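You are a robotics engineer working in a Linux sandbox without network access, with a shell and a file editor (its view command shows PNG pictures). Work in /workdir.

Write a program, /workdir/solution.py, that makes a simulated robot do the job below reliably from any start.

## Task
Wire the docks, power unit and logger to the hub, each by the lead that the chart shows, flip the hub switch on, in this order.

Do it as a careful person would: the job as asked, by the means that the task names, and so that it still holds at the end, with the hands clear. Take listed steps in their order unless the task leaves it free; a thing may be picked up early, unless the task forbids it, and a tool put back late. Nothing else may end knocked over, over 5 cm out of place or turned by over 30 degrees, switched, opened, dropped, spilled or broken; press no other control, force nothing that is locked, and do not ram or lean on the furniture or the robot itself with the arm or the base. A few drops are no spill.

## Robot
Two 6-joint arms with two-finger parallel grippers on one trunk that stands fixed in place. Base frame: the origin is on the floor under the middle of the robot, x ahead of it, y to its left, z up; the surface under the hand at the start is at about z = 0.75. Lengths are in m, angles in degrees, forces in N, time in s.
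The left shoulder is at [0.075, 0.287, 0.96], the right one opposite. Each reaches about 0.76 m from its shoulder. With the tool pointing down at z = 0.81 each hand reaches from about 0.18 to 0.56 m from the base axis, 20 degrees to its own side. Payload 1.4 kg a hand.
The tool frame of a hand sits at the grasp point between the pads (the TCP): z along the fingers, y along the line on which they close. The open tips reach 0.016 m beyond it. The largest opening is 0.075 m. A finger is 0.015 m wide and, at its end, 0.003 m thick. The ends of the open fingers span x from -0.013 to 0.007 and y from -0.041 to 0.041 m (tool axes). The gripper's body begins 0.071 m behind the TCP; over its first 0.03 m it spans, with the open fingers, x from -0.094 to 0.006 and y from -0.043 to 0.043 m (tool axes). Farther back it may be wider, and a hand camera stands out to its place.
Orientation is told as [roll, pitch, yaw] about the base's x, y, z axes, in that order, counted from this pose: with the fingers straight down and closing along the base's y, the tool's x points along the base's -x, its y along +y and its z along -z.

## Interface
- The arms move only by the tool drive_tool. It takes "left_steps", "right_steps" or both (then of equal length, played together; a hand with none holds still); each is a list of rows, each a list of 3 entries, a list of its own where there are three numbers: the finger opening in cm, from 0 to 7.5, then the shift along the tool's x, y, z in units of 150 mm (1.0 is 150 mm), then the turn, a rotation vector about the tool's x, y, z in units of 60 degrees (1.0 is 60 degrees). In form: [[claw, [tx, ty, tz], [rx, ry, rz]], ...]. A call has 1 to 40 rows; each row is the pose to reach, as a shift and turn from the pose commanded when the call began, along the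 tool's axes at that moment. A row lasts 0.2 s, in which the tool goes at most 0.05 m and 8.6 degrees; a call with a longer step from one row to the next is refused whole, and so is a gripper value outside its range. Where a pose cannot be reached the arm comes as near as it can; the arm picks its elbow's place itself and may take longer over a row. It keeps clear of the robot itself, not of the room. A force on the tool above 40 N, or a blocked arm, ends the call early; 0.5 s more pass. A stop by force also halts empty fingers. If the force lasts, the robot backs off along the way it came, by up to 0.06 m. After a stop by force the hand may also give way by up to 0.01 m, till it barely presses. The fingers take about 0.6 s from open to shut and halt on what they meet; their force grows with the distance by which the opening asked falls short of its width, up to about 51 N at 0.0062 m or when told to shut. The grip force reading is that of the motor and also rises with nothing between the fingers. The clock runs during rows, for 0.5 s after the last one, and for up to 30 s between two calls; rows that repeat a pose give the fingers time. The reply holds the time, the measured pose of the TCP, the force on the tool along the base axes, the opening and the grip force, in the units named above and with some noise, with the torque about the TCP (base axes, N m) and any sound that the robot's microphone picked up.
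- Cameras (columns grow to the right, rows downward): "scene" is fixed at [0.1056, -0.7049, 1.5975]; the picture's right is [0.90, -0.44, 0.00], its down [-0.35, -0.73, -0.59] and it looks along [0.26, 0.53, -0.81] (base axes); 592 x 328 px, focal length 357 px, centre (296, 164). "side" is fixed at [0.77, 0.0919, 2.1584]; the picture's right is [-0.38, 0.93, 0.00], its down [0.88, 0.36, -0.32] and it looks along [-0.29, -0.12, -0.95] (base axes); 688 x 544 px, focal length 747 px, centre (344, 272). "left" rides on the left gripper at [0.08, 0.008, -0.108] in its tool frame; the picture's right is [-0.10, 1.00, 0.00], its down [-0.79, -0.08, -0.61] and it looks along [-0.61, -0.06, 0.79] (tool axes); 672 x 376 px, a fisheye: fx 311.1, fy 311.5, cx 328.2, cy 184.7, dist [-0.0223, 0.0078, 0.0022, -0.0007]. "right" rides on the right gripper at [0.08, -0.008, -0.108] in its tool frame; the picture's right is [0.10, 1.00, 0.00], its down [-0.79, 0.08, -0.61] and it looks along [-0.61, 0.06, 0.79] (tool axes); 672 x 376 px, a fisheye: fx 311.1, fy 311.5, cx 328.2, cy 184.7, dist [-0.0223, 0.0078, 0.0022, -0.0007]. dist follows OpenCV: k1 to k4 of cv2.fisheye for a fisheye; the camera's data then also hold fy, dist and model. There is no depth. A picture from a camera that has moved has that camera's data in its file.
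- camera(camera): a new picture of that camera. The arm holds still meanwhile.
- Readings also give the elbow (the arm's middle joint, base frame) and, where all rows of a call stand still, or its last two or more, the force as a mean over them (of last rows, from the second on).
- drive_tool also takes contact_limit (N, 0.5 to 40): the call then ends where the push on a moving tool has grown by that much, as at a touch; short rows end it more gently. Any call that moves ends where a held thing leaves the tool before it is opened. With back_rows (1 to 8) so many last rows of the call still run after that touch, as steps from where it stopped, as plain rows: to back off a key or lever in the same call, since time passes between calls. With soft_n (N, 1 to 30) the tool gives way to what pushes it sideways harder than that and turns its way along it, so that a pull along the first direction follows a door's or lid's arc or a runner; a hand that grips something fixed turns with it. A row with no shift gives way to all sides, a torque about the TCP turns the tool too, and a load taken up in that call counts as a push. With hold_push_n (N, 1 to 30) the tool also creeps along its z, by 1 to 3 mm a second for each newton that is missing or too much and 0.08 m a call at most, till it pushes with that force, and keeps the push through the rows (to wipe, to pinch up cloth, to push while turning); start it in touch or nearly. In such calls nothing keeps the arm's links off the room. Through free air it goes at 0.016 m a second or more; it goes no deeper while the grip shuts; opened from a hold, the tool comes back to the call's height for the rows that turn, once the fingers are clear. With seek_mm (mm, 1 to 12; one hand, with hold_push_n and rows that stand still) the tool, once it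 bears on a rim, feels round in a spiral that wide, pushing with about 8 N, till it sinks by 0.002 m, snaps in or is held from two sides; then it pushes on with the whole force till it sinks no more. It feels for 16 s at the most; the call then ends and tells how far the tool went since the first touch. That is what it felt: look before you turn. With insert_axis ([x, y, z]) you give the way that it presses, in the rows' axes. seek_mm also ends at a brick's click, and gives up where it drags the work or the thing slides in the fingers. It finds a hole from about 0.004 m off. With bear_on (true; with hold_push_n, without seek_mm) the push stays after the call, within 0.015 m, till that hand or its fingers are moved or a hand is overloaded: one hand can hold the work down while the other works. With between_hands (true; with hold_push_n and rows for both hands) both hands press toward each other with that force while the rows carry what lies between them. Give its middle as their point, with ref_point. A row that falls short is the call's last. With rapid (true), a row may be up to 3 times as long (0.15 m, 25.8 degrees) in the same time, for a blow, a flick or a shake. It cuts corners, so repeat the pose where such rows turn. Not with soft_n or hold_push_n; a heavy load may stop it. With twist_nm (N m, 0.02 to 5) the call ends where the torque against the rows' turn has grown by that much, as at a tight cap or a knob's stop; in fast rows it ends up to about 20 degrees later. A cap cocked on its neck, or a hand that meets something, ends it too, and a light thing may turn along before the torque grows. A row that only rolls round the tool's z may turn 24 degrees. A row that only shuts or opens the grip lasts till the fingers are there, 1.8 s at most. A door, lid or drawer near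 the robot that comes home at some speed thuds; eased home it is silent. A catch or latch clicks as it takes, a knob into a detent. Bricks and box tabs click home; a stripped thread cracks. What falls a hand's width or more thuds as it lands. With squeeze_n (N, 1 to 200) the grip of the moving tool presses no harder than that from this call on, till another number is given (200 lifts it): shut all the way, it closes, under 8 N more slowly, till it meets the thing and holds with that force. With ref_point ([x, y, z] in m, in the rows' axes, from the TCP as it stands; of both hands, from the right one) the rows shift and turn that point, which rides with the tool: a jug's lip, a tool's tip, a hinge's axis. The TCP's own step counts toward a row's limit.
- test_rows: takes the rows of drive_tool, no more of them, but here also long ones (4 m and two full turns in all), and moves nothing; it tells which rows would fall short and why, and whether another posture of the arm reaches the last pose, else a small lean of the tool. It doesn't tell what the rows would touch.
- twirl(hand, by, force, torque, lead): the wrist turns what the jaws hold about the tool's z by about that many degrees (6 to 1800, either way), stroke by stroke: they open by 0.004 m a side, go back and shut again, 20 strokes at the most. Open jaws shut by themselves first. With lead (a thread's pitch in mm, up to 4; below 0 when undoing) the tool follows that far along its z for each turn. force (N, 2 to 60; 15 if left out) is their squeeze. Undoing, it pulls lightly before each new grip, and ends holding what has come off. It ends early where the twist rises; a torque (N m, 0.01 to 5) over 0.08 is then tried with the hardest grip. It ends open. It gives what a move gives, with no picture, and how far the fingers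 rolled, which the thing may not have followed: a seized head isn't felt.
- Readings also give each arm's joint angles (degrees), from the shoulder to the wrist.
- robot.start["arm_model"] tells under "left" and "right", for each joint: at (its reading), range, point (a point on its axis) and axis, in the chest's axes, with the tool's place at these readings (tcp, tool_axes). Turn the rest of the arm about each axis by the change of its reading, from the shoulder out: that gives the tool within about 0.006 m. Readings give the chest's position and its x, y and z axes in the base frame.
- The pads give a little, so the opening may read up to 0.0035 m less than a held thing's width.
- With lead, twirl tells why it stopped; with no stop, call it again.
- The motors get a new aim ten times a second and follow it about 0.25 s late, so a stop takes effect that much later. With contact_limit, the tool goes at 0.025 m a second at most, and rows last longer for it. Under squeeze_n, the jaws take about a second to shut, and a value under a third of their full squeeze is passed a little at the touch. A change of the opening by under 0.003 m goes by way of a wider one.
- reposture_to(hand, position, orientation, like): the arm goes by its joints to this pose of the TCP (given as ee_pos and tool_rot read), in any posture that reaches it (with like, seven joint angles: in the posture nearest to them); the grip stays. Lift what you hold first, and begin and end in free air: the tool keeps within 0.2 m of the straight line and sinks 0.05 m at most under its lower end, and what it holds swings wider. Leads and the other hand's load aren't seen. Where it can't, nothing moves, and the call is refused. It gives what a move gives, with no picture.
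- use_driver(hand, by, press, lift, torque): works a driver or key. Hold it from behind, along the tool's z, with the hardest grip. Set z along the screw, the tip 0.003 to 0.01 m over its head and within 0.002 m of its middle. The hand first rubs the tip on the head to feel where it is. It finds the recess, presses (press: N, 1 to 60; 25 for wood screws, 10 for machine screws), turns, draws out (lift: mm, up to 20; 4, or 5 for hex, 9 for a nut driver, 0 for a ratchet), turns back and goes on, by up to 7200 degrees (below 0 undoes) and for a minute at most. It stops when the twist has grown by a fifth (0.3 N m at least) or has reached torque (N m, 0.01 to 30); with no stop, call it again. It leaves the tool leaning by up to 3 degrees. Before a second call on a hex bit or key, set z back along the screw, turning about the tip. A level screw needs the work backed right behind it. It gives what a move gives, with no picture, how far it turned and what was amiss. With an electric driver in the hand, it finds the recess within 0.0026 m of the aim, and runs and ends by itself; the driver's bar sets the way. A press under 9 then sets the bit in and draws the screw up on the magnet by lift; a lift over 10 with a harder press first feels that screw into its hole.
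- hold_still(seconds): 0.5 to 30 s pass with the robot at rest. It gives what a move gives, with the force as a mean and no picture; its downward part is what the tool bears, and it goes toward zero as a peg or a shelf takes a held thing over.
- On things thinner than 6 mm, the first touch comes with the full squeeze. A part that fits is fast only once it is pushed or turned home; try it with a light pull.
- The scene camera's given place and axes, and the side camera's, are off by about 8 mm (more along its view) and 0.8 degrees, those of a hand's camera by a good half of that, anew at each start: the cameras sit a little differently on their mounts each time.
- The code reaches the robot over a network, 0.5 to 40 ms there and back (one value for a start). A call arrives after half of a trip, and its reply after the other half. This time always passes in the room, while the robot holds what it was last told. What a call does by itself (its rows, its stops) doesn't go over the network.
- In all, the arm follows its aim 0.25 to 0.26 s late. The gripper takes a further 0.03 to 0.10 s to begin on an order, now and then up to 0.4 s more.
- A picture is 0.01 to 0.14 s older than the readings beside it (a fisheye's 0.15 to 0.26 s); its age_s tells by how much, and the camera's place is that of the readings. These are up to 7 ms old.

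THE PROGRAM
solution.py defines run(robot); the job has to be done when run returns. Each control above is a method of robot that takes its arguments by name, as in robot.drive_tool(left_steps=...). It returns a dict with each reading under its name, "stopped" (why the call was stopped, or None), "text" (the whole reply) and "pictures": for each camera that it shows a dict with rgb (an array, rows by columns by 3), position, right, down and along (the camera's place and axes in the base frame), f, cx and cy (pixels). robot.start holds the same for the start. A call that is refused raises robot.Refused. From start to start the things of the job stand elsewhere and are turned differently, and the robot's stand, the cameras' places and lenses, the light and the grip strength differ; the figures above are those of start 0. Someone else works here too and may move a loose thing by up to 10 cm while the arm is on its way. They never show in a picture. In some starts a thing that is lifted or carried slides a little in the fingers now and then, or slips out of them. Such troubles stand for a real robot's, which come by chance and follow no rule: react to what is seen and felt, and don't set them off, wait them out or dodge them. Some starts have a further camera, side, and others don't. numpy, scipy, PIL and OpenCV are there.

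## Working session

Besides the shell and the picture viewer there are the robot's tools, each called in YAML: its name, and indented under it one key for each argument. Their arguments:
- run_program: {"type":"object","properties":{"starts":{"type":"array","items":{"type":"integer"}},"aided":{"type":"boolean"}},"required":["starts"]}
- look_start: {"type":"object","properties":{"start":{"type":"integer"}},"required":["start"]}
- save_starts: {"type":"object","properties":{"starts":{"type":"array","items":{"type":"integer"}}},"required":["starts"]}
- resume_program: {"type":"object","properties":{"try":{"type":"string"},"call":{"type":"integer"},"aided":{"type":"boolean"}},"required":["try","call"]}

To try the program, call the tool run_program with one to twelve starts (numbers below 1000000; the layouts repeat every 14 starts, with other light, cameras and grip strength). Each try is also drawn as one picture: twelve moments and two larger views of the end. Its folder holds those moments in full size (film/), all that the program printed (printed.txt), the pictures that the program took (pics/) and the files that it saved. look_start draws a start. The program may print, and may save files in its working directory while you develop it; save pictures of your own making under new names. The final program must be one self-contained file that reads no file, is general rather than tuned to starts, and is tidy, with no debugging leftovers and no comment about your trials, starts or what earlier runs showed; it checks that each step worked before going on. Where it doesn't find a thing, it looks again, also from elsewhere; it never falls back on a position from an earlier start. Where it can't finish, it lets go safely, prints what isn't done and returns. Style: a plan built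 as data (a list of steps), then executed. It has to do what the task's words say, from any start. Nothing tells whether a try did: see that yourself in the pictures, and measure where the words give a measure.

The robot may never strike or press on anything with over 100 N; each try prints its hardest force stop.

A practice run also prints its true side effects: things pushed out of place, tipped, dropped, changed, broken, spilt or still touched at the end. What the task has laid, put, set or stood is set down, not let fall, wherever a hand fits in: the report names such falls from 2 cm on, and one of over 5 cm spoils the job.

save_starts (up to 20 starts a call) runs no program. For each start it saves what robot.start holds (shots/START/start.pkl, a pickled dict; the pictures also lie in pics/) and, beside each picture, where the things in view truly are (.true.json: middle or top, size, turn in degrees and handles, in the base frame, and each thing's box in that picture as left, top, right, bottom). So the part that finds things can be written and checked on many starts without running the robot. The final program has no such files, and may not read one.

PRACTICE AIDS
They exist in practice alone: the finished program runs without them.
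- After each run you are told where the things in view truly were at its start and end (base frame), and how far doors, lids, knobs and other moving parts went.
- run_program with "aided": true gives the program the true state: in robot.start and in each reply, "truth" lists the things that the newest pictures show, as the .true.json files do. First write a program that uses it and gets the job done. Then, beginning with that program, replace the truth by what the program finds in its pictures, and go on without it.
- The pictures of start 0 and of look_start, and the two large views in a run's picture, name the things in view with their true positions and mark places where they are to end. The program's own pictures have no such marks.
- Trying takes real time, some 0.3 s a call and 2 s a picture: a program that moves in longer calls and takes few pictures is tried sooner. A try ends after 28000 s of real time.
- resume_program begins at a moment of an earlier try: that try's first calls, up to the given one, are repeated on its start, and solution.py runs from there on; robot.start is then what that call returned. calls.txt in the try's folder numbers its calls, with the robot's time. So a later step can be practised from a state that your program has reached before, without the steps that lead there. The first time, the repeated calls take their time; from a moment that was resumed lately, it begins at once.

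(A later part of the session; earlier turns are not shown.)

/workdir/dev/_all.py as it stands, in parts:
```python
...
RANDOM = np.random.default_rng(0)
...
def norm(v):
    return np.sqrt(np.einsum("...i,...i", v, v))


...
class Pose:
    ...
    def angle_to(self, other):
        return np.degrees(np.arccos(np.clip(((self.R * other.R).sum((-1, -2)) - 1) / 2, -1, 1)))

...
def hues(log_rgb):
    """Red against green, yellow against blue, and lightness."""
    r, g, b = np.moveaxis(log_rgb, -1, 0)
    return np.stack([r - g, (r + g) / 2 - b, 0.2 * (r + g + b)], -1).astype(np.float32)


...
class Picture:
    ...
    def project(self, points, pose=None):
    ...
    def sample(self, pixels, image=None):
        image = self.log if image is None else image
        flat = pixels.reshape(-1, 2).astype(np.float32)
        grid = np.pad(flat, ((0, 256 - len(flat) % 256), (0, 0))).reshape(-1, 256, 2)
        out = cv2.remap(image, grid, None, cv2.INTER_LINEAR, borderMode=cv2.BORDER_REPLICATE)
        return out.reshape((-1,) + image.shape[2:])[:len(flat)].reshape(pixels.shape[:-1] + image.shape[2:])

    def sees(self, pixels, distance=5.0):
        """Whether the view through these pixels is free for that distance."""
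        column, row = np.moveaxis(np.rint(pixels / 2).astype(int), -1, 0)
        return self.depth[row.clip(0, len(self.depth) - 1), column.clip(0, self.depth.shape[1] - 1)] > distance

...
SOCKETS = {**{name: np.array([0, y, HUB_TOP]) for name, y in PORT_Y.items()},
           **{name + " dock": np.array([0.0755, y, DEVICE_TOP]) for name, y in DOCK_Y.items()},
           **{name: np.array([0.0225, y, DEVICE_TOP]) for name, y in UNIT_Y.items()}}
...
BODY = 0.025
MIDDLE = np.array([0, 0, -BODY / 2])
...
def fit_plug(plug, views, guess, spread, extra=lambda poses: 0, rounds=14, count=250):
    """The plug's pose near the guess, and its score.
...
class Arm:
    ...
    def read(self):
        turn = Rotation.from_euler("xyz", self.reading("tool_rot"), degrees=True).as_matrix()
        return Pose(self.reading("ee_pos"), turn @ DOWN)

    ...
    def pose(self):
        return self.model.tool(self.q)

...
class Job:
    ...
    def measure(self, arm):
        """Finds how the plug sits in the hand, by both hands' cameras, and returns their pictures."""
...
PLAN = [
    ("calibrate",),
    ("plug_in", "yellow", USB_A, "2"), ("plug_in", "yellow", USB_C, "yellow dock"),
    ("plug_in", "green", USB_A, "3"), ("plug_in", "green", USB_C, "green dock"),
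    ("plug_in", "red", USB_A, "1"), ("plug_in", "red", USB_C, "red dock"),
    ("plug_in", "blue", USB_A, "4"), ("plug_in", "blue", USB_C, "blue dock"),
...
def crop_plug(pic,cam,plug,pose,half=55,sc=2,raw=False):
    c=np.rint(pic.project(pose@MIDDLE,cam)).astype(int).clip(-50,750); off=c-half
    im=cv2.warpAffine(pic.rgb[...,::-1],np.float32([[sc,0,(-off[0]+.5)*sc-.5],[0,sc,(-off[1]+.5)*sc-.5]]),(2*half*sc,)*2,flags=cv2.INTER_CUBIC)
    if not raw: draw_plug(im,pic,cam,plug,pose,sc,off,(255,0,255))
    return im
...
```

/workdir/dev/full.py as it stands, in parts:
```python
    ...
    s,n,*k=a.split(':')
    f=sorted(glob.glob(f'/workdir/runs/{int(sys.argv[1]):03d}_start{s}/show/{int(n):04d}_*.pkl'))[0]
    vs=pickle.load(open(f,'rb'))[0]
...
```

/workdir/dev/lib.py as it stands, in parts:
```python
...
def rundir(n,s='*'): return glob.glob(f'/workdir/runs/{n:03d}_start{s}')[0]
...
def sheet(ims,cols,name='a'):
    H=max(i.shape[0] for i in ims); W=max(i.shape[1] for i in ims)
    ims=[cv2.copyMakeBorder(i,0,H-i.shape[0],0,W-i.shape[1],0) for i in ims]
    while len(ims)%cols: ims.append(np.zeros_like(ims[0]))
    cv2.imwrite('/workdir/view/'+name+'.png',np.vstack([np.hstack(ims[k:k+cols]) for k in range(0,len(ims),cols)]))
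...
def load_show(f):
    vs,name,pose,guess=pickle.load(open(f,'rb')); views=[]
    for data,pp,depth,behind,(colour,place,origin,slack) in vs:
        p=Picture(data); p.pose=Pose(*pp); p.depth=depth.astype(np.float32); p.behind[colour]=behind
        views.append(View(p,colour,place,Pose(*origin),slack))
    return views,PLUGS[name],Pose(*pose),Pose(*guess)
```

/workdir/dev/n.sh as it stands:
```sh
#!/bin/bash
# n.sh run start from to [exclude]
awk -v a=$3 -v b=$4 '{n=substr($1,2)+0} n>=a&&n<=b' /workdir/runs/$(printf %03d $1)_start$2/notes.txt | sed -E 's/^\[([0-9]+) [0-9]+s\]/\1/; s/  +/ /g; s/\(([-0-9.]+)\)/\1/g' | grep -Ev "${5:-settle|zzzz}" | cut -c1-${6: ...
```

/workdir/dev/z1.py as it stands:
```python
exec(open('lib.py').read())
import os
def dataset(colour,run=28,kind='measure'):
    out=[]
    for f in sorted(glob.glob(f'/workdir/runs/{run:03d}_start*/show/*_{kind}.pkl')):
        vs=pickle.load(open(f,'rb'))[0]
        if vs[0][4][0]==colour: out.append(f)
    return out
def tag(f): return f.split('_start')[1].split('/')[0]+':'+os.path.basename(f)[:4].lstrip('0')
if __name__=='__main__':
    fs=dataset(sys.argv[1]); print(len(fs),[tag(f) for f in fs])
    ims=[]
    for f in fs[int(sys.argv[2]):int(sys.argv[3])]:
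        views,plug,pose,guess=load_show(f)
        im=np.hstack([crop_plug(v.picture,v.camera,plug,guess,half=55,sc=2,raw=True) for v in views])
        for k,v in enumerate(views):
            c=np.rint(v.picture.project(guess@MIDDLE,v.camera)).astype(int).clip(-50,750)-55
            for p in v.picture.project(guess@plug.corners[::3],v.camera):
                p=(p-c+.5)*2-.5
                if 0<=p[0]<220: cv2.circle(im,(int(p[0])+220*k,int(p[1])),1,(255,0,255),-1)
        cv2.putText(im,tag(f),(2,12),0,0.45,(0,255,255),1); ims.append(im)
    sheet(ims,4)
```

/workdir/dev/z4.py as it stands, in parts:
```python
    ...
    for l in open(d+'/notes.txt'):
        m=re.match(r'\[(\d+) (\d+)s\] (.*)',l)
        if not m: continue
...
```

View /workdir/view/a.png

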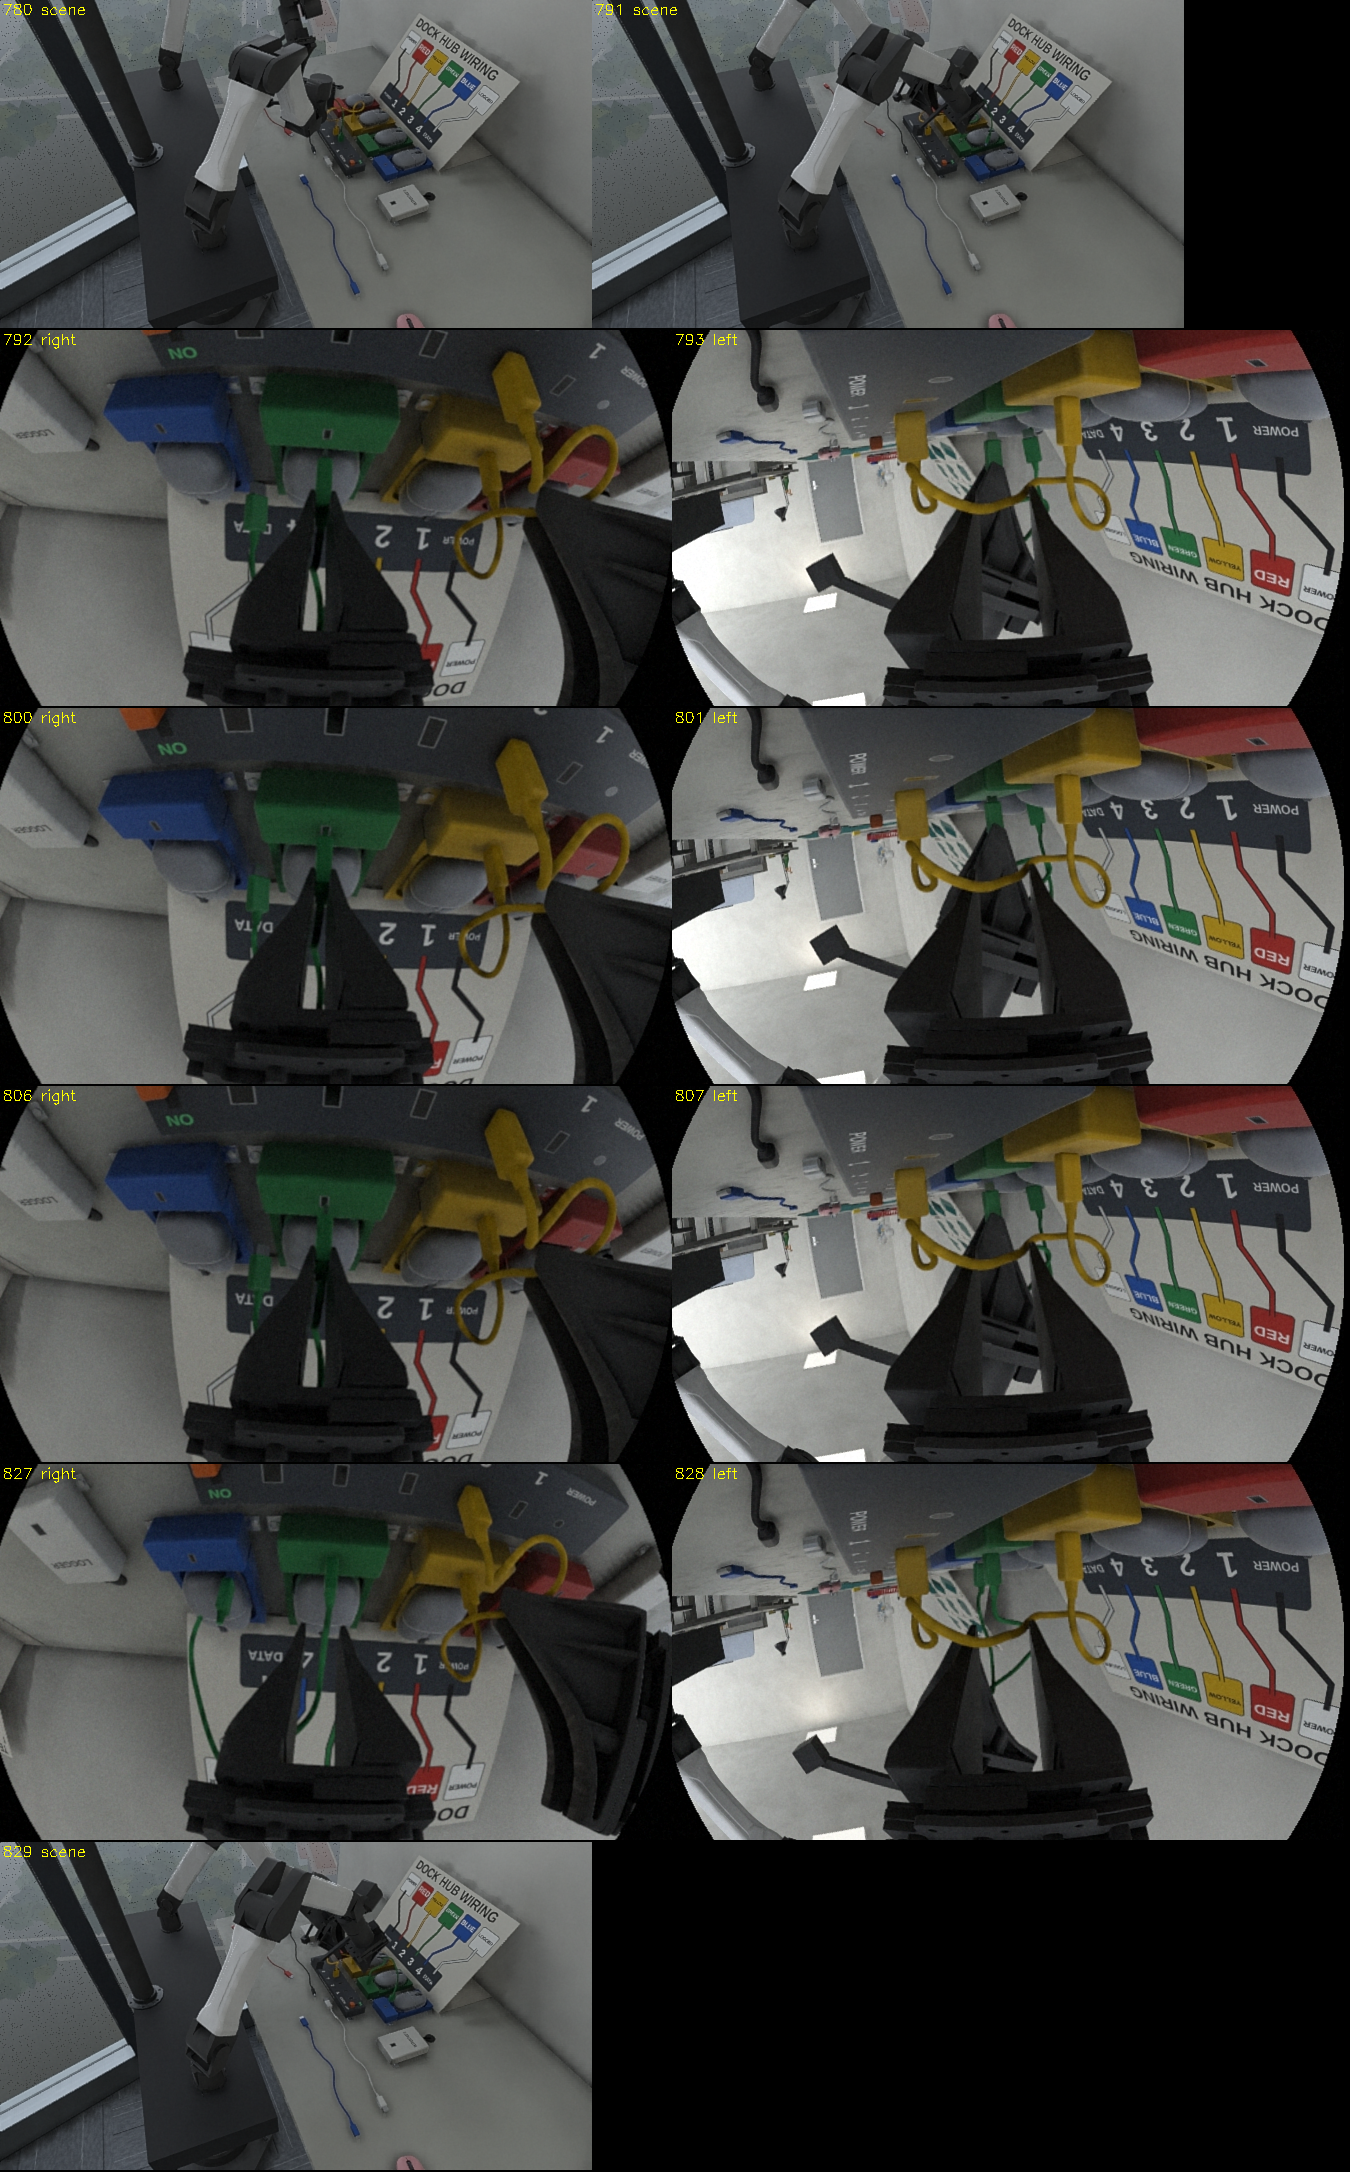

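```bash
cd /workdir/dev; cat > z5.py <<'E'
exec(open('z1.py').read().split("if __name__")[0])
GOOD='0:947 0:969 0:1019 0:1068 0:1111 0:1197 0:1223 1:2156 1:2182 1:2230 1:2254 1:2300 1:2326 1:2383 1:2409 2:2116 2:2142 2:2235 2:2294 4:1505 4:1529 4:1575 4:1659 6:1640 6:1758 6:1813 7:1802 7:1877'.split()
def path(t,run=28):
    s,n=t.split(':'); return glob.glob(f'/workdir/runs/{run:03d}_start{s}/show/{int(n):04d}_*measure.pkl')[0]
def relike(v,like,weight):
    p=v.picture; covered=cv2.resize((p.depth<v.distance+0.01).astype(np.uint8),p.log.shape[1::-1],interpolation=cv2.INTER_NEAREST)>0
    v.like=(like*~covered).astype(np.float32); v.weight=weight
    amounts=np.dstack([v.like,~covered,np.ones_like(like)]); v.sums=(np.cumsum(amounts,1)-amounts/2).astype(np.float32)
def grey(v,plug,guess,mode):
    p=v.picture; t=hues(p.log)
    px=p.project(guess@(RANDOM.uniform(-.4,.4,(200,3))*[*plug.size,BODY]+MIDDLE),v.camera); ok=p.sees(px,v.distance+0.01)
    ref=np.median(p.sample(px[ok] if ok.sum()>10 else px,t),0)
    g=norm(np.concatenate([cv2.Sobel(p.log,-1,1,0),cv2.Sobel(p.log,-1,0,1)],-1))/8
    d=t-ref
    if mode=='g': return -0.5*np.clip(np.maximum(g/0.12-0.4,norm(d[...,:2])/0.2-0.7),0,1)
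    if mode=='l': return -0.5*np.clip(np.maximum(np.abs(d[...,2])/0.25-0.5,norm(d[...,:2])/0.2-0.7),0,1)
    if mode=='p': return 0.15-0.65*np.clip(np.maximum(np.abs(d[...,2])/0.25-0.4,norm(d[...,:2])/0.2-0.6),0,1)
    if mode=='0': return 0*g
if __name__=='__main__':
  data=[load_show(path(t)) for t in GOOD]
  for mode,w in (('0',0),('g',0.1),('l',0.1),('p',0.1),('l',0.05)):
    out=[];ims=[]
    for t,(views,plug,_,guess) in zip(GOOD,data):
        side=int(abs(guess.y[1])>0.7); loose=np.arange(3)!=side
        for v in views: relike(v,grey(v,plug,guess,mode),w)
        fits=[fit_plug(plug,views,guess,np.concatenate([np.where(loose,0.0015*s,0.0004),np.where(loose,1.5,5*s)])) for s in (1,3)]
        out.append([norm(fits[0][0]@plug.tip-guess@plug.tip)*1000,fits[0][0].angle_to(guess),norm(fits[1][0]@plug.tip-fits[0][0]@plug.tip)*1000,fits[1][1]-fits[0][1]])
        im=np.hstack([crop_plug(v.picture,v.camera,plug,fits[0][0]) for v in views]); cv2.putText(im,t,(2,12),0,0.45,(0,255,255),1); ims.append(im)
    out=np.array(out); print(mode,w); [print('  ',np.round(o).astype(int)) for o in out.T]; sheet(ims,4,f'w{mode}{w}')
E
time python3 z5.py
```

```text
0 0
   [1 3 1 2 1 2 5 2 2 2 1 1 1 1 2 1 4 5 2 1 3 2 3 3 1 1 4 2]
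   [ 1  4  3  4  3  2  1  2  1  3  3  3  2  2  5  2  5 11  3  2  8  3  3  4  2  3  7  3]
   [ 0  0  2 16  1  1  1  3  2  1  0  0  1  0  0  0  2  0  1  0  6  1  1  1  0  0  1  1]
   [ 0  1  0  6 -4  0  7  0  3 -1  0  0  0  0  0  0  3  3  1  0  1  0  1  1  1  0  5  2]
g 0.1
   [1 2 1 4 1 3 4 2 1 2 1 1 1 0 2 1 2 5 4 1 2 1 3 3 1 1 2 2]
   [ 1  4  3  4  2  2  3  2  1  2  2  2  1  2  5  1  4 11  9  2  5  2  4  4  2  2  3  3]
   [2 0 0 1 1 0 1 2 0 1 1 2 0 0 6 1 2 1 5 0 0 5 4 0 0 3 3 1]
   [ 2  0 -1  3  1  1  2 -3  0 -3  2  0  0  1  0  1  0  2 14  0  1  0  3  1 -1  0  9  3]
l 0.1
   [1 2 1 4 1 2 2 3 2 2 2 1 1 1 1 1 2 2 2 1 1 1 1 1 1 4 4 5]
   [ 1  2  3  2  2  2  1  3  1  3  3  2  2  2  5  2  2  1  3  2  2  2  4  1  2 12  8 11]
   [ 0  0  0  2  0  1  1  1  0  0  0  1  0  0  7  1  1  7  6  0 11  0  1  2  3  3  1  4]
   [ 0  1  1  5  1  1 -2  0  0  1  0  0  0  0  0  0  0  0  5  0  9  0  1  4 -2 12  5  5]
p 0.1
   [1 2 1 3 1 2 2 3 2 2 2 1 1 1 1 1 2 2 1 1 1 2 1 3 1 1 4 5]
   [ 1  2  3  4  3  2  4  3  4  3  3  3  2  2  5  1  2  1  3  2  4  2  4  4  2  3  8 10]
   [ 1  9  2  1  0  1  5  1  5  0  9  1  1  1  4  0  0  7  3  0 10  0  1  2  3  4  1  4]
   [-1  4  0  1  1  1  4  1 -2  1  2 -1  3 -1 -3 -1  0  3  9  0 26  0 -1 -3  4 11  4  4]
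l 0.05
   [1 2 1 2 1 2 4 2 2 2 2 1 1 1 2 1 1 5 2 1 3 1 3 1 1 1 4 2]
   [ 1  3  3  4  3  2  1  2  1  2  3  3  2  2  5  1  1 11  3  2  8  2  3  1  2  3  7  3]
   [ 0  1  0  3  1  0  1  0  0  0  0  0  0  0  0  0  4  1  3  0  4  0  1  2  0  1  1 10]
   [ 0  3  0 20  1  1  5  2  1  1  1  0 -2  0  1 -1 -1  4  2  0 -9  0  1  5  1  0  7  3]
real	1m47.682s
user	1m46.453s
sys	0m1.322s
```

View /workdir/view/wl0.1.png

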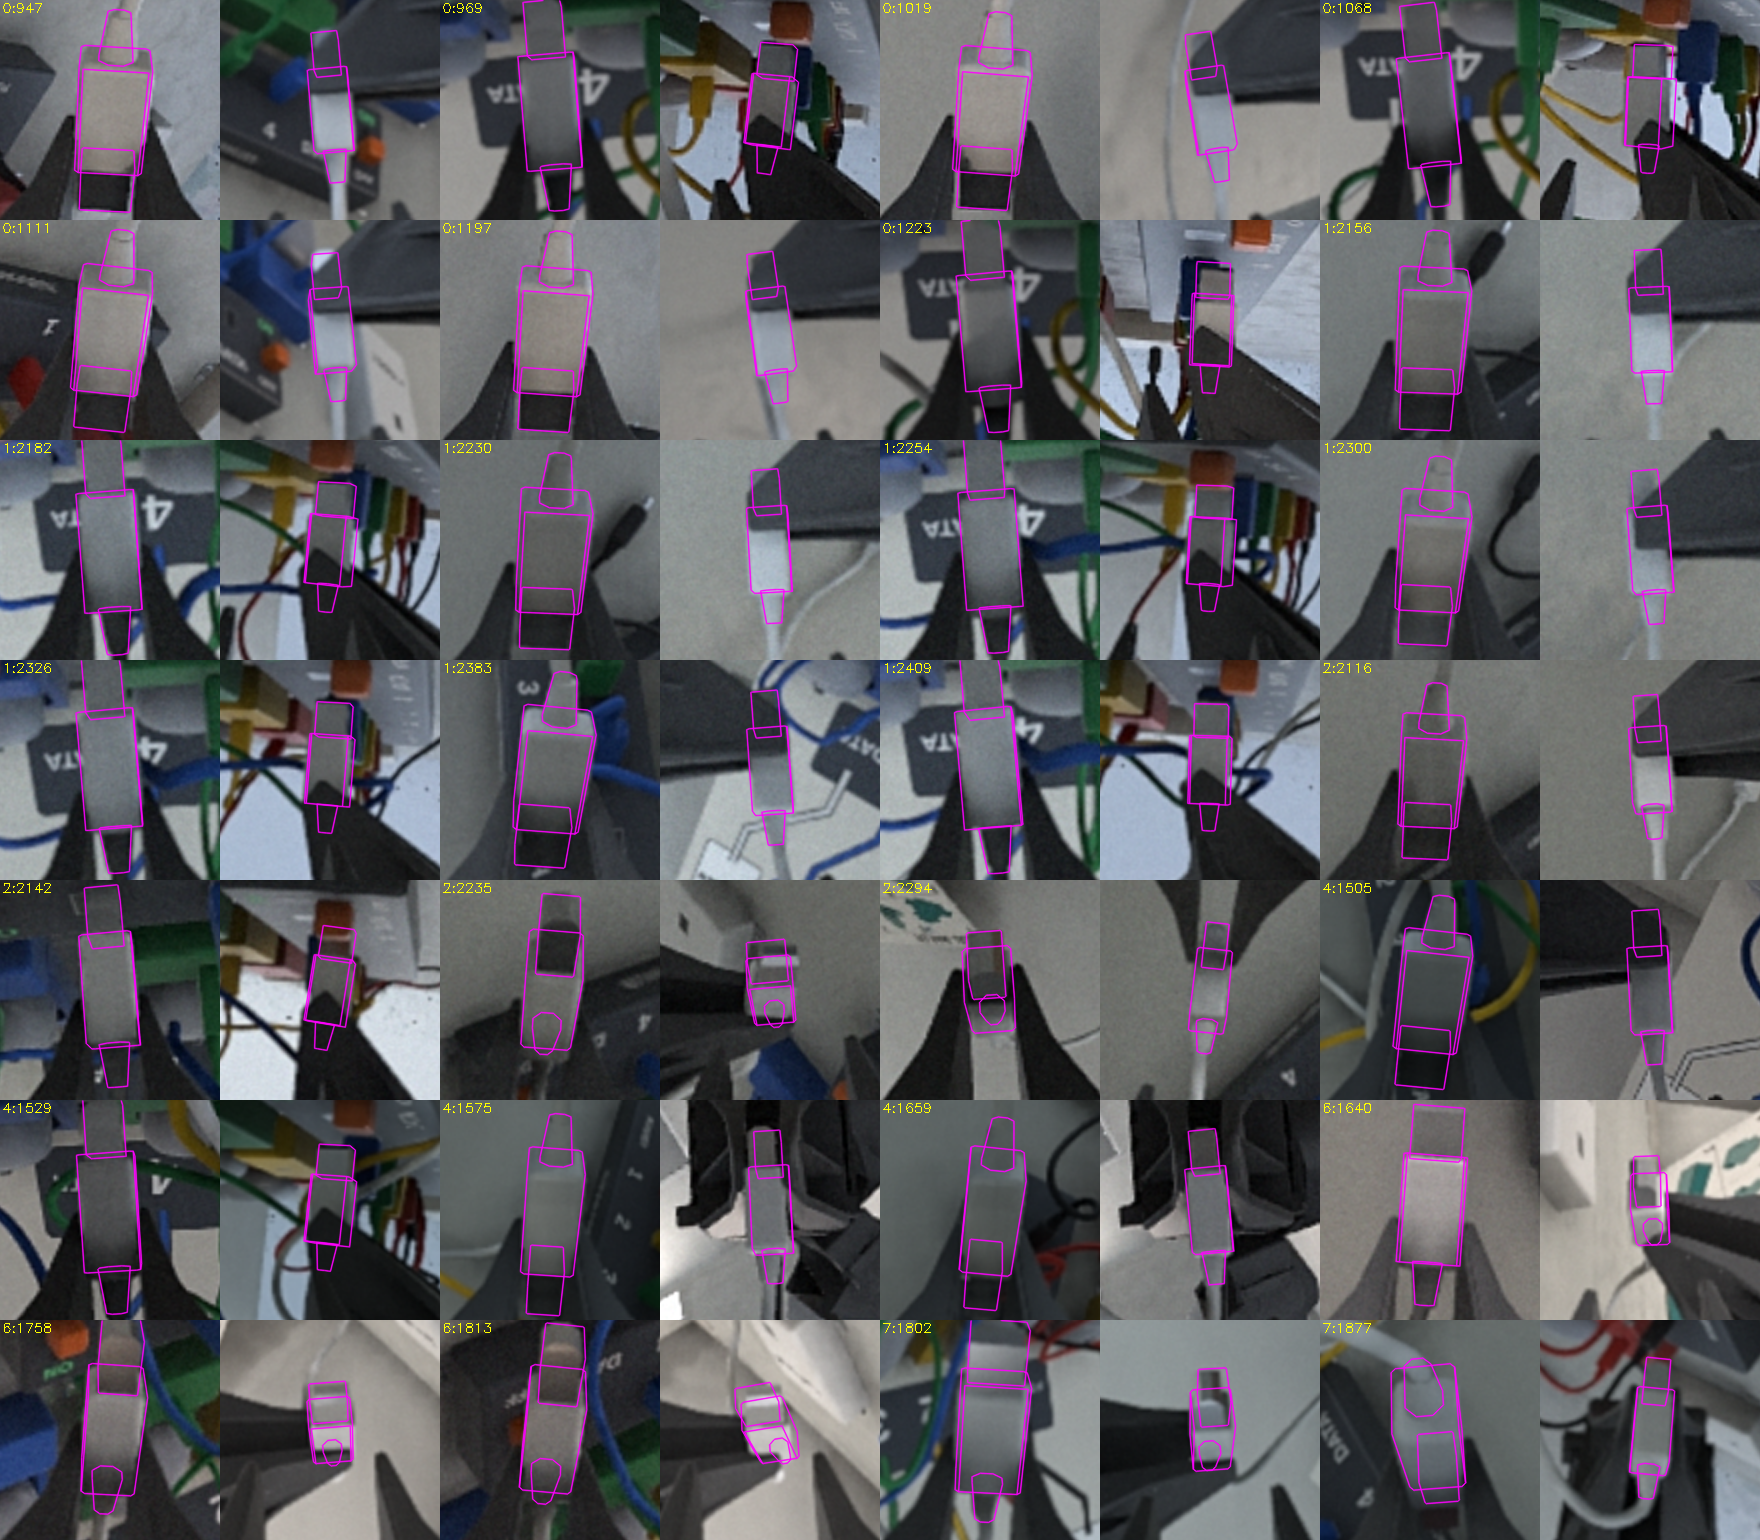

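```bash
cd /workdir; dev/n.sh 28 4 575 661 'travel|settle' 190;  dev/n.sh 28 4 1060 1120 'travel|settle' 190; cd dev; cat > zoom.py <<'E'
exec(open('z1.py').read().split("if __name__")[0])
# zoom.py run socket start:n ... : tip and socket, enlarged
ims=[]
for a in sys.argv[3:]:
    s,n=a.split(':'); views,plug,pose,guess=load_show(glob.glob(f'/workdir/runs/{int(sys.argv[1]):03d}_start{s}/show/{int(n):04d}_*.pkl')[0])
    S=SOCKETS[sys.argv[2]]
    for v in views:
        p=v.picture; c=np.rint(p.project(S+0.008*Z)).astype(int); half=27; sc=4; off=c-half
        im=cv2.warpAffine(p.rgb[...,::-1],np.float32([[sc,0,(-off[0]+.5)*sc-.5],[0,sc,(-off[1]+.5)*sc-.5]]),(2*half*sc,)*2,flags=cv2.INTER_CUBIC)
        im=np.clip(255*(im/255.)**0.7,0,255).astype(np.uint8)
        m=plug.corners[plug.corners[:,2]>0.001]
        for q in (p.project(pose@m,v.camera)-off+.5)*sc-.5: cv2.circle(im,tuple(np.rint(q).astype(int).tolist()),1,(255,0,255),-1)
        for q in (p.project(S+m*[1,1,0])-off+.5)*sc-.5: cv2.circle(im,tuple(np.rint(q).astype(int).tolist()),1,(255,255,0),-1)
        im=np.ascontiguousarray(im[::-1,::-1]); cv2.putText(im,a,(2,12),0,0.45,(0,255,255),1); ims.append(im)
sheet(ims,8)
E
python3 zoom.py 28 1 $(grep -h measure ../runs/028_start4/notes.txt | awk '{n=substr($1,2)+0} n>=575&&n<=630{print "4:" n}'); cp ../view/a.png ../view/b.png;  python3 zoom.py 28 "blue dock" $(grep -h measure ../runs/028_start4/notes.txt | awk '{n=substr($1,2)+0} n>=1063&&n<=1115{print "4:" n}'); python3 -c "
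import cv2,numpy as np
cv2.imwrite('/workdir/view/a.png',np.vstack([cv2.imread('/workdir/view/b.png'),cv2.imread('/workdir/view/a.png')]))"
```

```text
580 measure left 14.9 [-0.1 0.1 -0.3] [-0.8 -2.2 -1.3] slant 41.0 [196, 196, 196] [[0.86, 0.62], [-0.54, 0.64]] [(46, 0.66), (95, 0.7)] [-0.5 0.1 -0.2] [0.4 0.1 0.1]
588 press [ 1.1 0.7 -1.4] False [1.5, 0.1, 7.1]
590 measure left 14.9 [0.2 0.1 1.6] [0.5 7.5 1.8] slant 49.0 [255, 255, 255] [[0.93, 0.62], [0.58, 0.65]] [(50, 0.75), (93, 0.69)] [-0.4 -0.1 0.5] [0.3 0. 0.1]
596 measure left 14.9 [-0.4 -0.2 1.5] [0.7 2.4 0.6] slant 43.0 [236, 237, 236] [[0.91, 0.6], [0.11, 0.6]] [(51, 0.76), (95, 0.7)] [-0.5 -0.1 -0.7] [0.4 0.1 0. ]
602 press [ 0.9 2.2 -2.6] False [1.0, -0.2, 6.3]
604 measure left 14.9 [ 0.1 0.2 -1.1] [-0.4 3.4 0.1] slant 47.0 [228, 228, 227] [[0.91, 0.62], [0.6, 0.65]] [(48, 0.68), (92, 0.68)] [ 0.4 -0.4 0.6] [0.3 0.1 0. ]
610 measure left 14.9 [-0.1 0.1 0.7] [-0.8 0.2 -1.3] slant 44.0 [204, 204, 205] [[0.88, 0.61], [0.01, 0.65]] [(50, 0.71), (93, 0.69)] [-0.4 0.4 0.1] [0.3 0.1 0. ]
618 press [ 1.1 0.4 -2. ] False [-6.1, 2.5, 7.7]
620 measure left 14.9 [-0.1 0.1 -0.8] [0.4 8. 0.9] slant 52.0 [238, 238, 238] [[0.9, 0.64], [0.58, 0.61]] [(52, 0.74), (93, 0.69)] [0. 0.2 0.7] [0.3 0.1 0. ]
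626 measure left 14.9 [-0. -0. -0.5] [ 0.4 -0.1 0.5] slant 44.0 [243, 243, 243] [[0.89, 0.62], [0.22, 0.67]] [(48, 0.72), (92, 0.68)] [-0.4 0. -0.4] [0.3 0.1 0.1]
630 press [ 1.5 1.2 -2. ] False [-1.6, 0.6, 5.6]
632 measure left 14.9 [ 0.1 0.1 -0.1] [ 0.1 11.7 1. ] slant 55.0 [236, 237, 237] [[0.92, 0.67], [0.59, 0.64]] [(48, 0.7), (92, 0.68)] [ 0.5 -0.2 0.6] [ 0.2 0. -0.1]
638 measure left 14.9 [ 0.6 0.1 -1.3] [ 0.9 -2.2 0.5] slant 41.0 [214, 215, 215] [[0.89, 0.63], [-0.06, 0.64]] [(44, 0.64), (91, 0.67)] [-0.3 0.4 -0.2] [ 0.3 0.1 -0. ]
648 press [-1.8 0.3 -4.7] False [3.1, -0.9, 6.8]
650 home 10 [-1.8 1.7 -8.6] False [0.5, 0.7, 8.9]
652 robot: heard: snap
652 home 14 [ -2.7 1.8 -11.9] True [3.3, 0.7, 14.9]
661 ===== 6 plug_in red USB-C red dock
1063 watch -2.7
1068 measure right 11.8 [0.4 0.1 0. ] [ 0.5 0.2 -1.2] slant 35.0 [179, 179, 179] [[0.92, 0.51], [-0.64, 0.65]] [(33, 0.79), (37, 0.52)] [-0.2 0.4 0.1] [ 0.2 0.1 -0. ]
1078 press [ 1. -0.2 -1.7] False [-5.4, 0.9, 6.8]
1080 measure right 11.8 [ 0.3 -0.1 -0.9] [ 0.5 -3.2 2.5] slant 32.0 [131, 132, 130] [[0.86, 0.53], [-0.64, 0.64]] [(25, 0.68), (40, 0.56)] [0.2 0.3 0.8] [ 0.2 0.1 -0.1]
1086 measure right 11.8 [-0.2 -0. 0.6] [ 0.6 -0.9 2.5] slant 34.0 [170, 169, 170] [[0.87, 0.53], [-0.51, 0.65]] [(28, 0.67), (42, 0.59)] [0.1 0. 1.1] [ 0.2 0. -0.1]
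1096 press [-0.2 -1.5 -1.7] False [3.1, 0.0, 6.4]
1098 measure right 11.8 [-1.3 -0.1 -0.2] [-0.9 -3.8 -1.9] slant 31.0 [114, 115, 115] [[0.85, 0.51], [-0.53, 0.65]] [(24, 0.73), (37, 0.53)] [0. 0. 0.] [ 0.2 -0.1 -0.1]
1104 measure right 11.8 [ 0.2 0.1 -0.4] [-1. 0.9 -2. ] slant 35.0 [156, 156, 156] [[0.92, 0.51], [-0.54, 0.63]] [(27, 0.79), (43, 0.61)] [-0.5 0.2 -0.1] [ 0.3 -0.2 -0.1]
1112 press [ 1.3 0.3 -1.8] False [3.5, -1.3, 10.1]
1114 measure right 11.8 [ 0.1 -0.1 0. ] [1. 1.3 2.3] slant 36.0 [133, 133, 131] [[0.87, 0.53], [-0.55, 0.65]] [(30, 0.79), (37, 0.53)] [0.1 0.5 0.7] [ 0. -0.2 -0.1]
1120 measure right 11.8 [-0.1 -0.2 0.1] [-0.3 1.5 0.7] slant 37.0 [180, 180, 180] [[0.92, 0.54], [-0.67, 0.65]] [(30, 0.71), (40, 0.57)] [-0.6 0.4 -0.1] [ 0.1 -0.2 -0.2]
```

View /workdir/view/a.png

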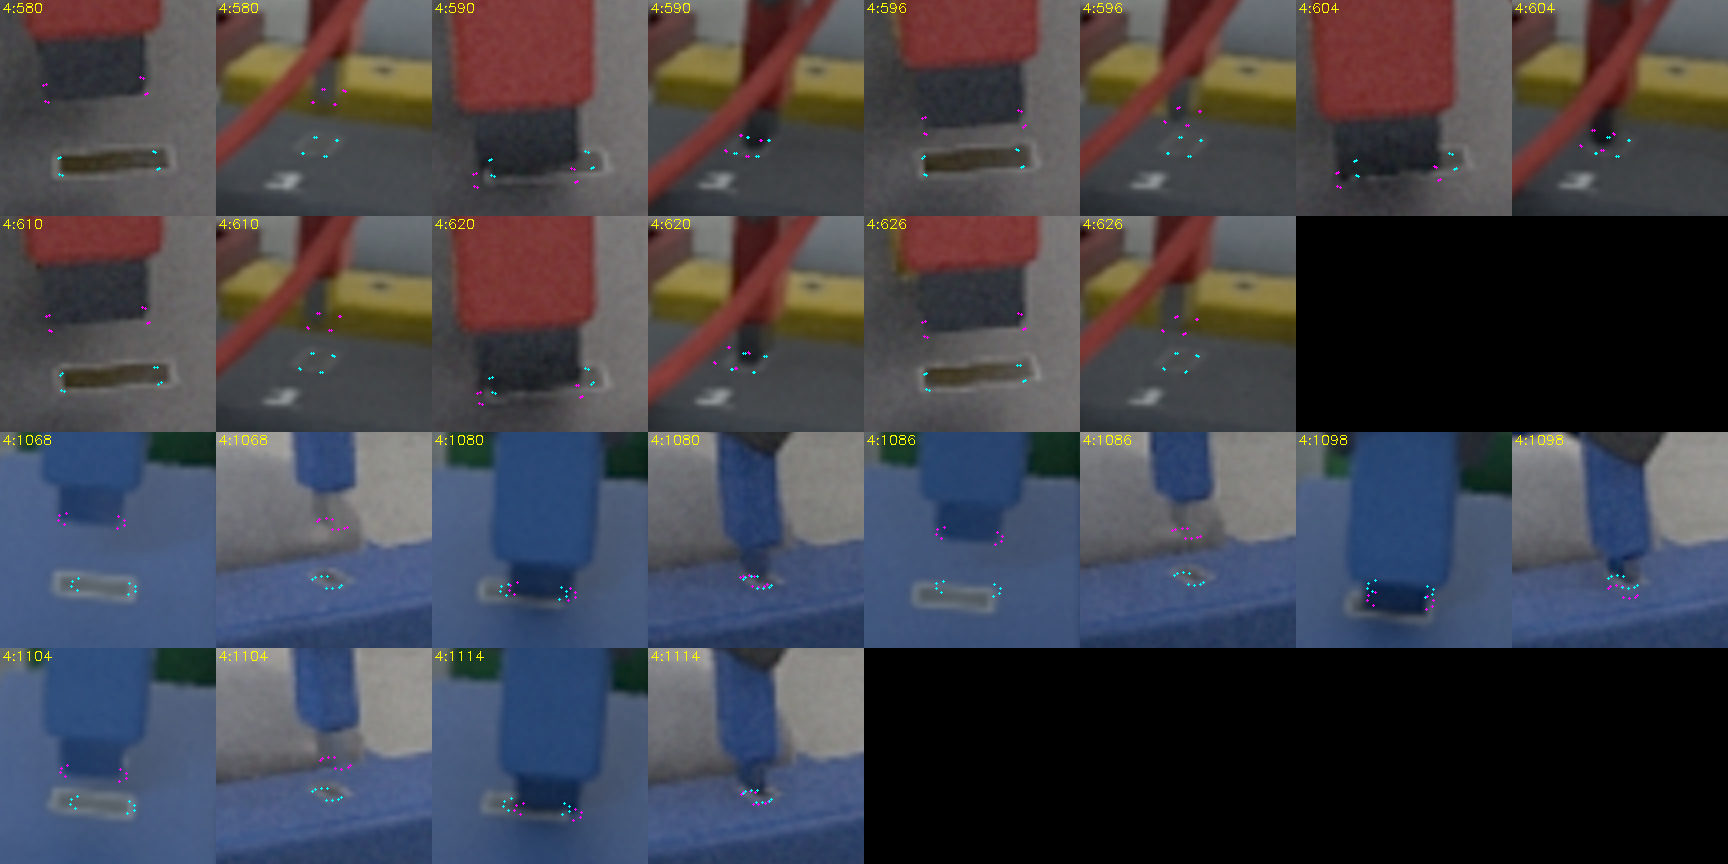

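```bash
cd /workdir/dev; cat > z6.py <<'E'
exec(open('z1.py').read().split("if __name__")[0])
out=[]
for s in (0,1,2,4,6,7):
    d=rundir(28,s); want=False
    for l in open(d+'/notes.txt'):
        m=re.match(r'\[(\d+) (\d+)s\] (.*)',l)
        if not m: continue
        n,t,x=m.groups(); n=int(n)
        if x.startswith('====='): k=int(x.split()[1]); sock=PLAN[k][3] if k else None; want=False
        elif x.startswith('watch'): want=True
        elif x.startswith('measure') and want:
            want=False; out.append((sock,f'{s}:{n}',glob.glob(f'{d}/show/{n:04d}_*measure.pkl')[0]))
pickle.dump(out,open('hovers.pkl','wb'))
g=np.stack(np.meshgrid(np.linspace(-.011,.011,89),np.linspace(-.011,.011,89),[0]),-1)[:,:,0]
rows={}
for sock,t,f in out:
    views,plug,pose,guess=load_show(f); p=views[0].picture
    im=p.sample(p.project(SOCKETS[sock]+g),p.rgb)[...,::-1].astype(float); im=np.clip(im*110/im.mean(),0,255).astype(np.uint8).copy()
    im[44,::4]=im[::4,44]=(255,0,255); cv2.putText(im,t,(1,9),0,0.33,(0,255,255),1); rows.setdefault(sock,[]).append(im)
W=max(map(len,rows.values())); W=min(W,14)
sheet([r[k] if k<len(r) else 0*r[0] for r in rows.values() for k in range(W)],W); print(list(rows))
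E
python3 z6.py
```

```text
['2', 'yellow dock', '3', 'green dock', '1', 'red dock', '4', 'blue dock', 'POWER', 'power unit', 'DATA']
```

View /workdir/view/a.png

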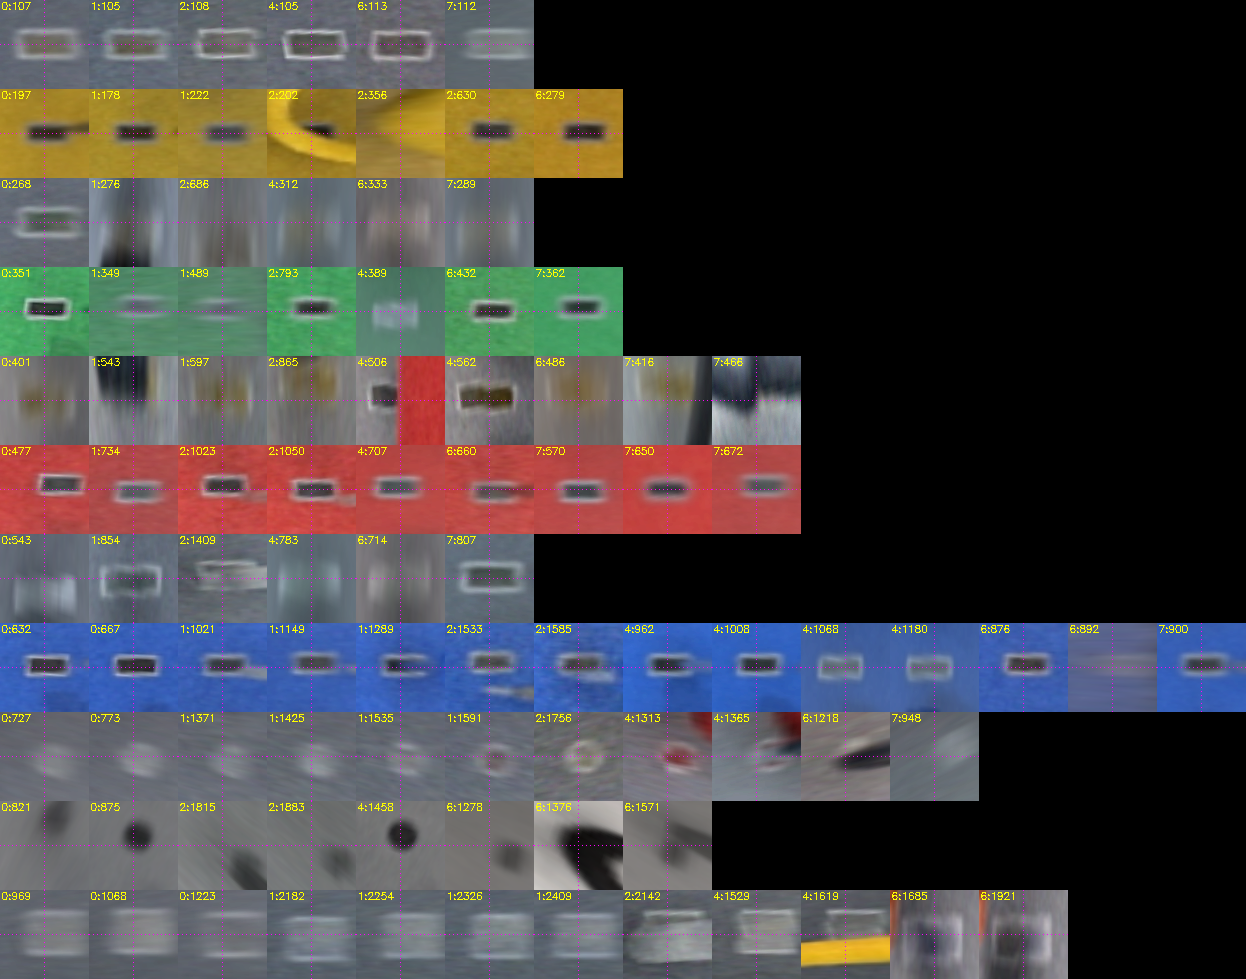

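```bash
cd /workdir/dev; cat > z7.py <<'E'
import glob,re,sys,collections,numpy as np
R=collections.defaultdict(list)
for d in sorted(glob.glob(f'/workdir/runs/{int(sys.argv[1]):03d}_start*')):
    L=[re.match(r'\[(\d+) (\d+)s\] (.*)',l) for l in open(d+'/notes.txt')]; L=[(int(m[1]),m[3]) for m in L if m]
    for i,(n,x) in enumerate(L):
        if x.startswith('====='): col=x.split()[3] if len(x.split())>3 else ''; col=col if col in('black','white') else 'vivid'
        elif x.startswith('inspect'): ins=eval(re.search(r'\[\[.*\]\]',x)[0])
        elif x.startswith('pregrasp'): pre=[float(v) for v in re.findall(r'\[(.*?)\]',x)[1].split()]
        elif x.startswith('gap'): R[col,'no side' not in L[i+1][1] and float(x.split()[1])>5].append((*ins[0],*ins[-1],*pre))
        elif x.startswith('show'): pass
for k in sorted(R):
    a=np.array(R[k]); print(k,len(a))
    for j,nm in enumerate('fill0 sharp0 fill1 sharp1 fillp sharpp'.split()): print('   ',nm,np.sort(a[:,j])[:12])
E
python3 z7.py 28; python3 -c "import scipy,numpy;print(scipy.__version__,numpy.__version__)"
```

```text
('black', False) 5
    fill0 [0.51 0.77 0.92 0.93 0.96]
    sharp0 [0.46 0.53 0.61 0.61 0.62]
    fill1 [0.54 0.89 0.94 0.95 0.97]
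    sharp1 [0.46 0.48 0.5  0.6  0.62]
    fillp [0.4  0.88 0.93 0.94 0.95]
    sharpp [0.39 0.43 0.53 0.57 0.61]
('black', True) 17
    fill0 [0.78 0.83 0.84 0.85 0.87 0.88 0.89 0.89 0.89 0.9  0.93 0.93]
    sharp0 [0.49 0.5  0.54 0.58 0.61 0.61 0.64 0.64 0.64 0.64 0.65 0.65]
    fill1 [0.75 0.77 0.8  0.81 0.87 0.89 0.91 0.92 0.94 0.95 0.96 0.97]
    sharp1 [0.48 0.5  0.53 0.58 0.6  0.61 0.62 0.64 0.64 0.65 0.66 0.67]
    fillp [0.59 0.76 0.79 0.79 0.83 0.84 0.85 0.87 0.88 0.89 0.92 0.92]
    sharpp [0.37 0.46 0.47 0.53 0.54 0.55 0.58 0.58 0.59 0.6  0.61 0.62]
('vivid', False) 15
    fill0 [0.19 0.29 0.41 0.64 0.68 0.69 0.69 0.73 0.76 0.82 0.83 0.85]
    sharp0 [0.41 0.49 0.5  0.51 0.53 0.55 0.56 0.57 0.58 0.59 0.61 0.62]
    fill1 [0.49 0.73 0.76 0.81 0.82 0.85 0.85 0.86 0.86 0.86 0.86 0.87]
    sharp1 [0.52 0.55 0.57 0.58 0.58 0.59 0.6  0.6  0.61 0.61 0.62 0.62]
    fillp [0.2  0.33 0.38 0.5  0.6  0.7  0.76 0.77 0.78 0.83 0.84 0.85]
    sharpp [0.3  0.49 0.5  0.5  0.53 0.53 0.55 0.56 0.56 0.58 0.61 0.61]
('vivid', True) 67
    fill0 [0.16 0.2  0.2  0.2  0.25 0.34 0.4  0.41 0.41 0.44 0.45 0.45]
    sharp0 [0.4  0.44 0.45 0.46 0.49 0.49 0.53 0.53 0.53 0.54 0.54 0.54]
    fill1 [0.35 0.38 0.43 0.43 0.51 0.62 0.63 0.64 0.66 0.66 0.67 0.68]
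    sharp1 [0.51 0.51 0.52 0.52 0.53 0.53 0.54 0.54 0.54 0.55 0.55 0.55]
    fillp [-0.13  0.19  0.2   0.22  0.25  0.32  0.42  0.42  0.43  0.46  0.48  0.49]
    sharpp [0.38 0.4  0.4  0.42 0.45 0.46 0.47 0.47 0.48 0.49 0.5  0.5 ]
('white', False) 6
    fill0 [-0.24 -0.09  0.03  0.11  0.6   0.63]
    sharp0 [0.23 0.32 0.34 0.35 0.56 0.59]
    fill1 [-0.02  0.13  0.56  0.56  0.88  0.89]
    sharp1 [0.29 0.3  0.33 0.37 0.44 0.48]
    fillp [-0.73 -0.7  -0.64 -0.38  0.25  0.65]
    sharpp [0.19 0.28 0.29 0.29 0.35 0.36]
('white', True) 24
    fill0 [-0.17 -0.15 -0.13  0.19  0.19  0.26  0.3   0.31  0.34  0.37  0.38  0.41]
    sharp0 [0.4  0.45 0.55 0.56 0.57 0.58 0.58 0.59 0.59 0.6  0.6  0.6 ]
    fill1 [-0.29 -0.2  -0.12 -0.01 -0.    0.01  0.16  0.17  0.22  0.26  0.3   0.32]
    sharp1 [0.46 0.48 0.49 0.52 0.53 0.53 0.53 0.53 0.54 0.55 0.55 0.55]
    fillp [-0.3  -0.04  0.09  0.17  0.24  0.27  0.32  0.35  0.38  0.39  0.5   0.52]
    sharpp [0.38 0.46 0.48 0.49 0.49 0.5  0.51 0.53 0.53 0.54 0.55 0.55]
1.16.1 2.3.5
```

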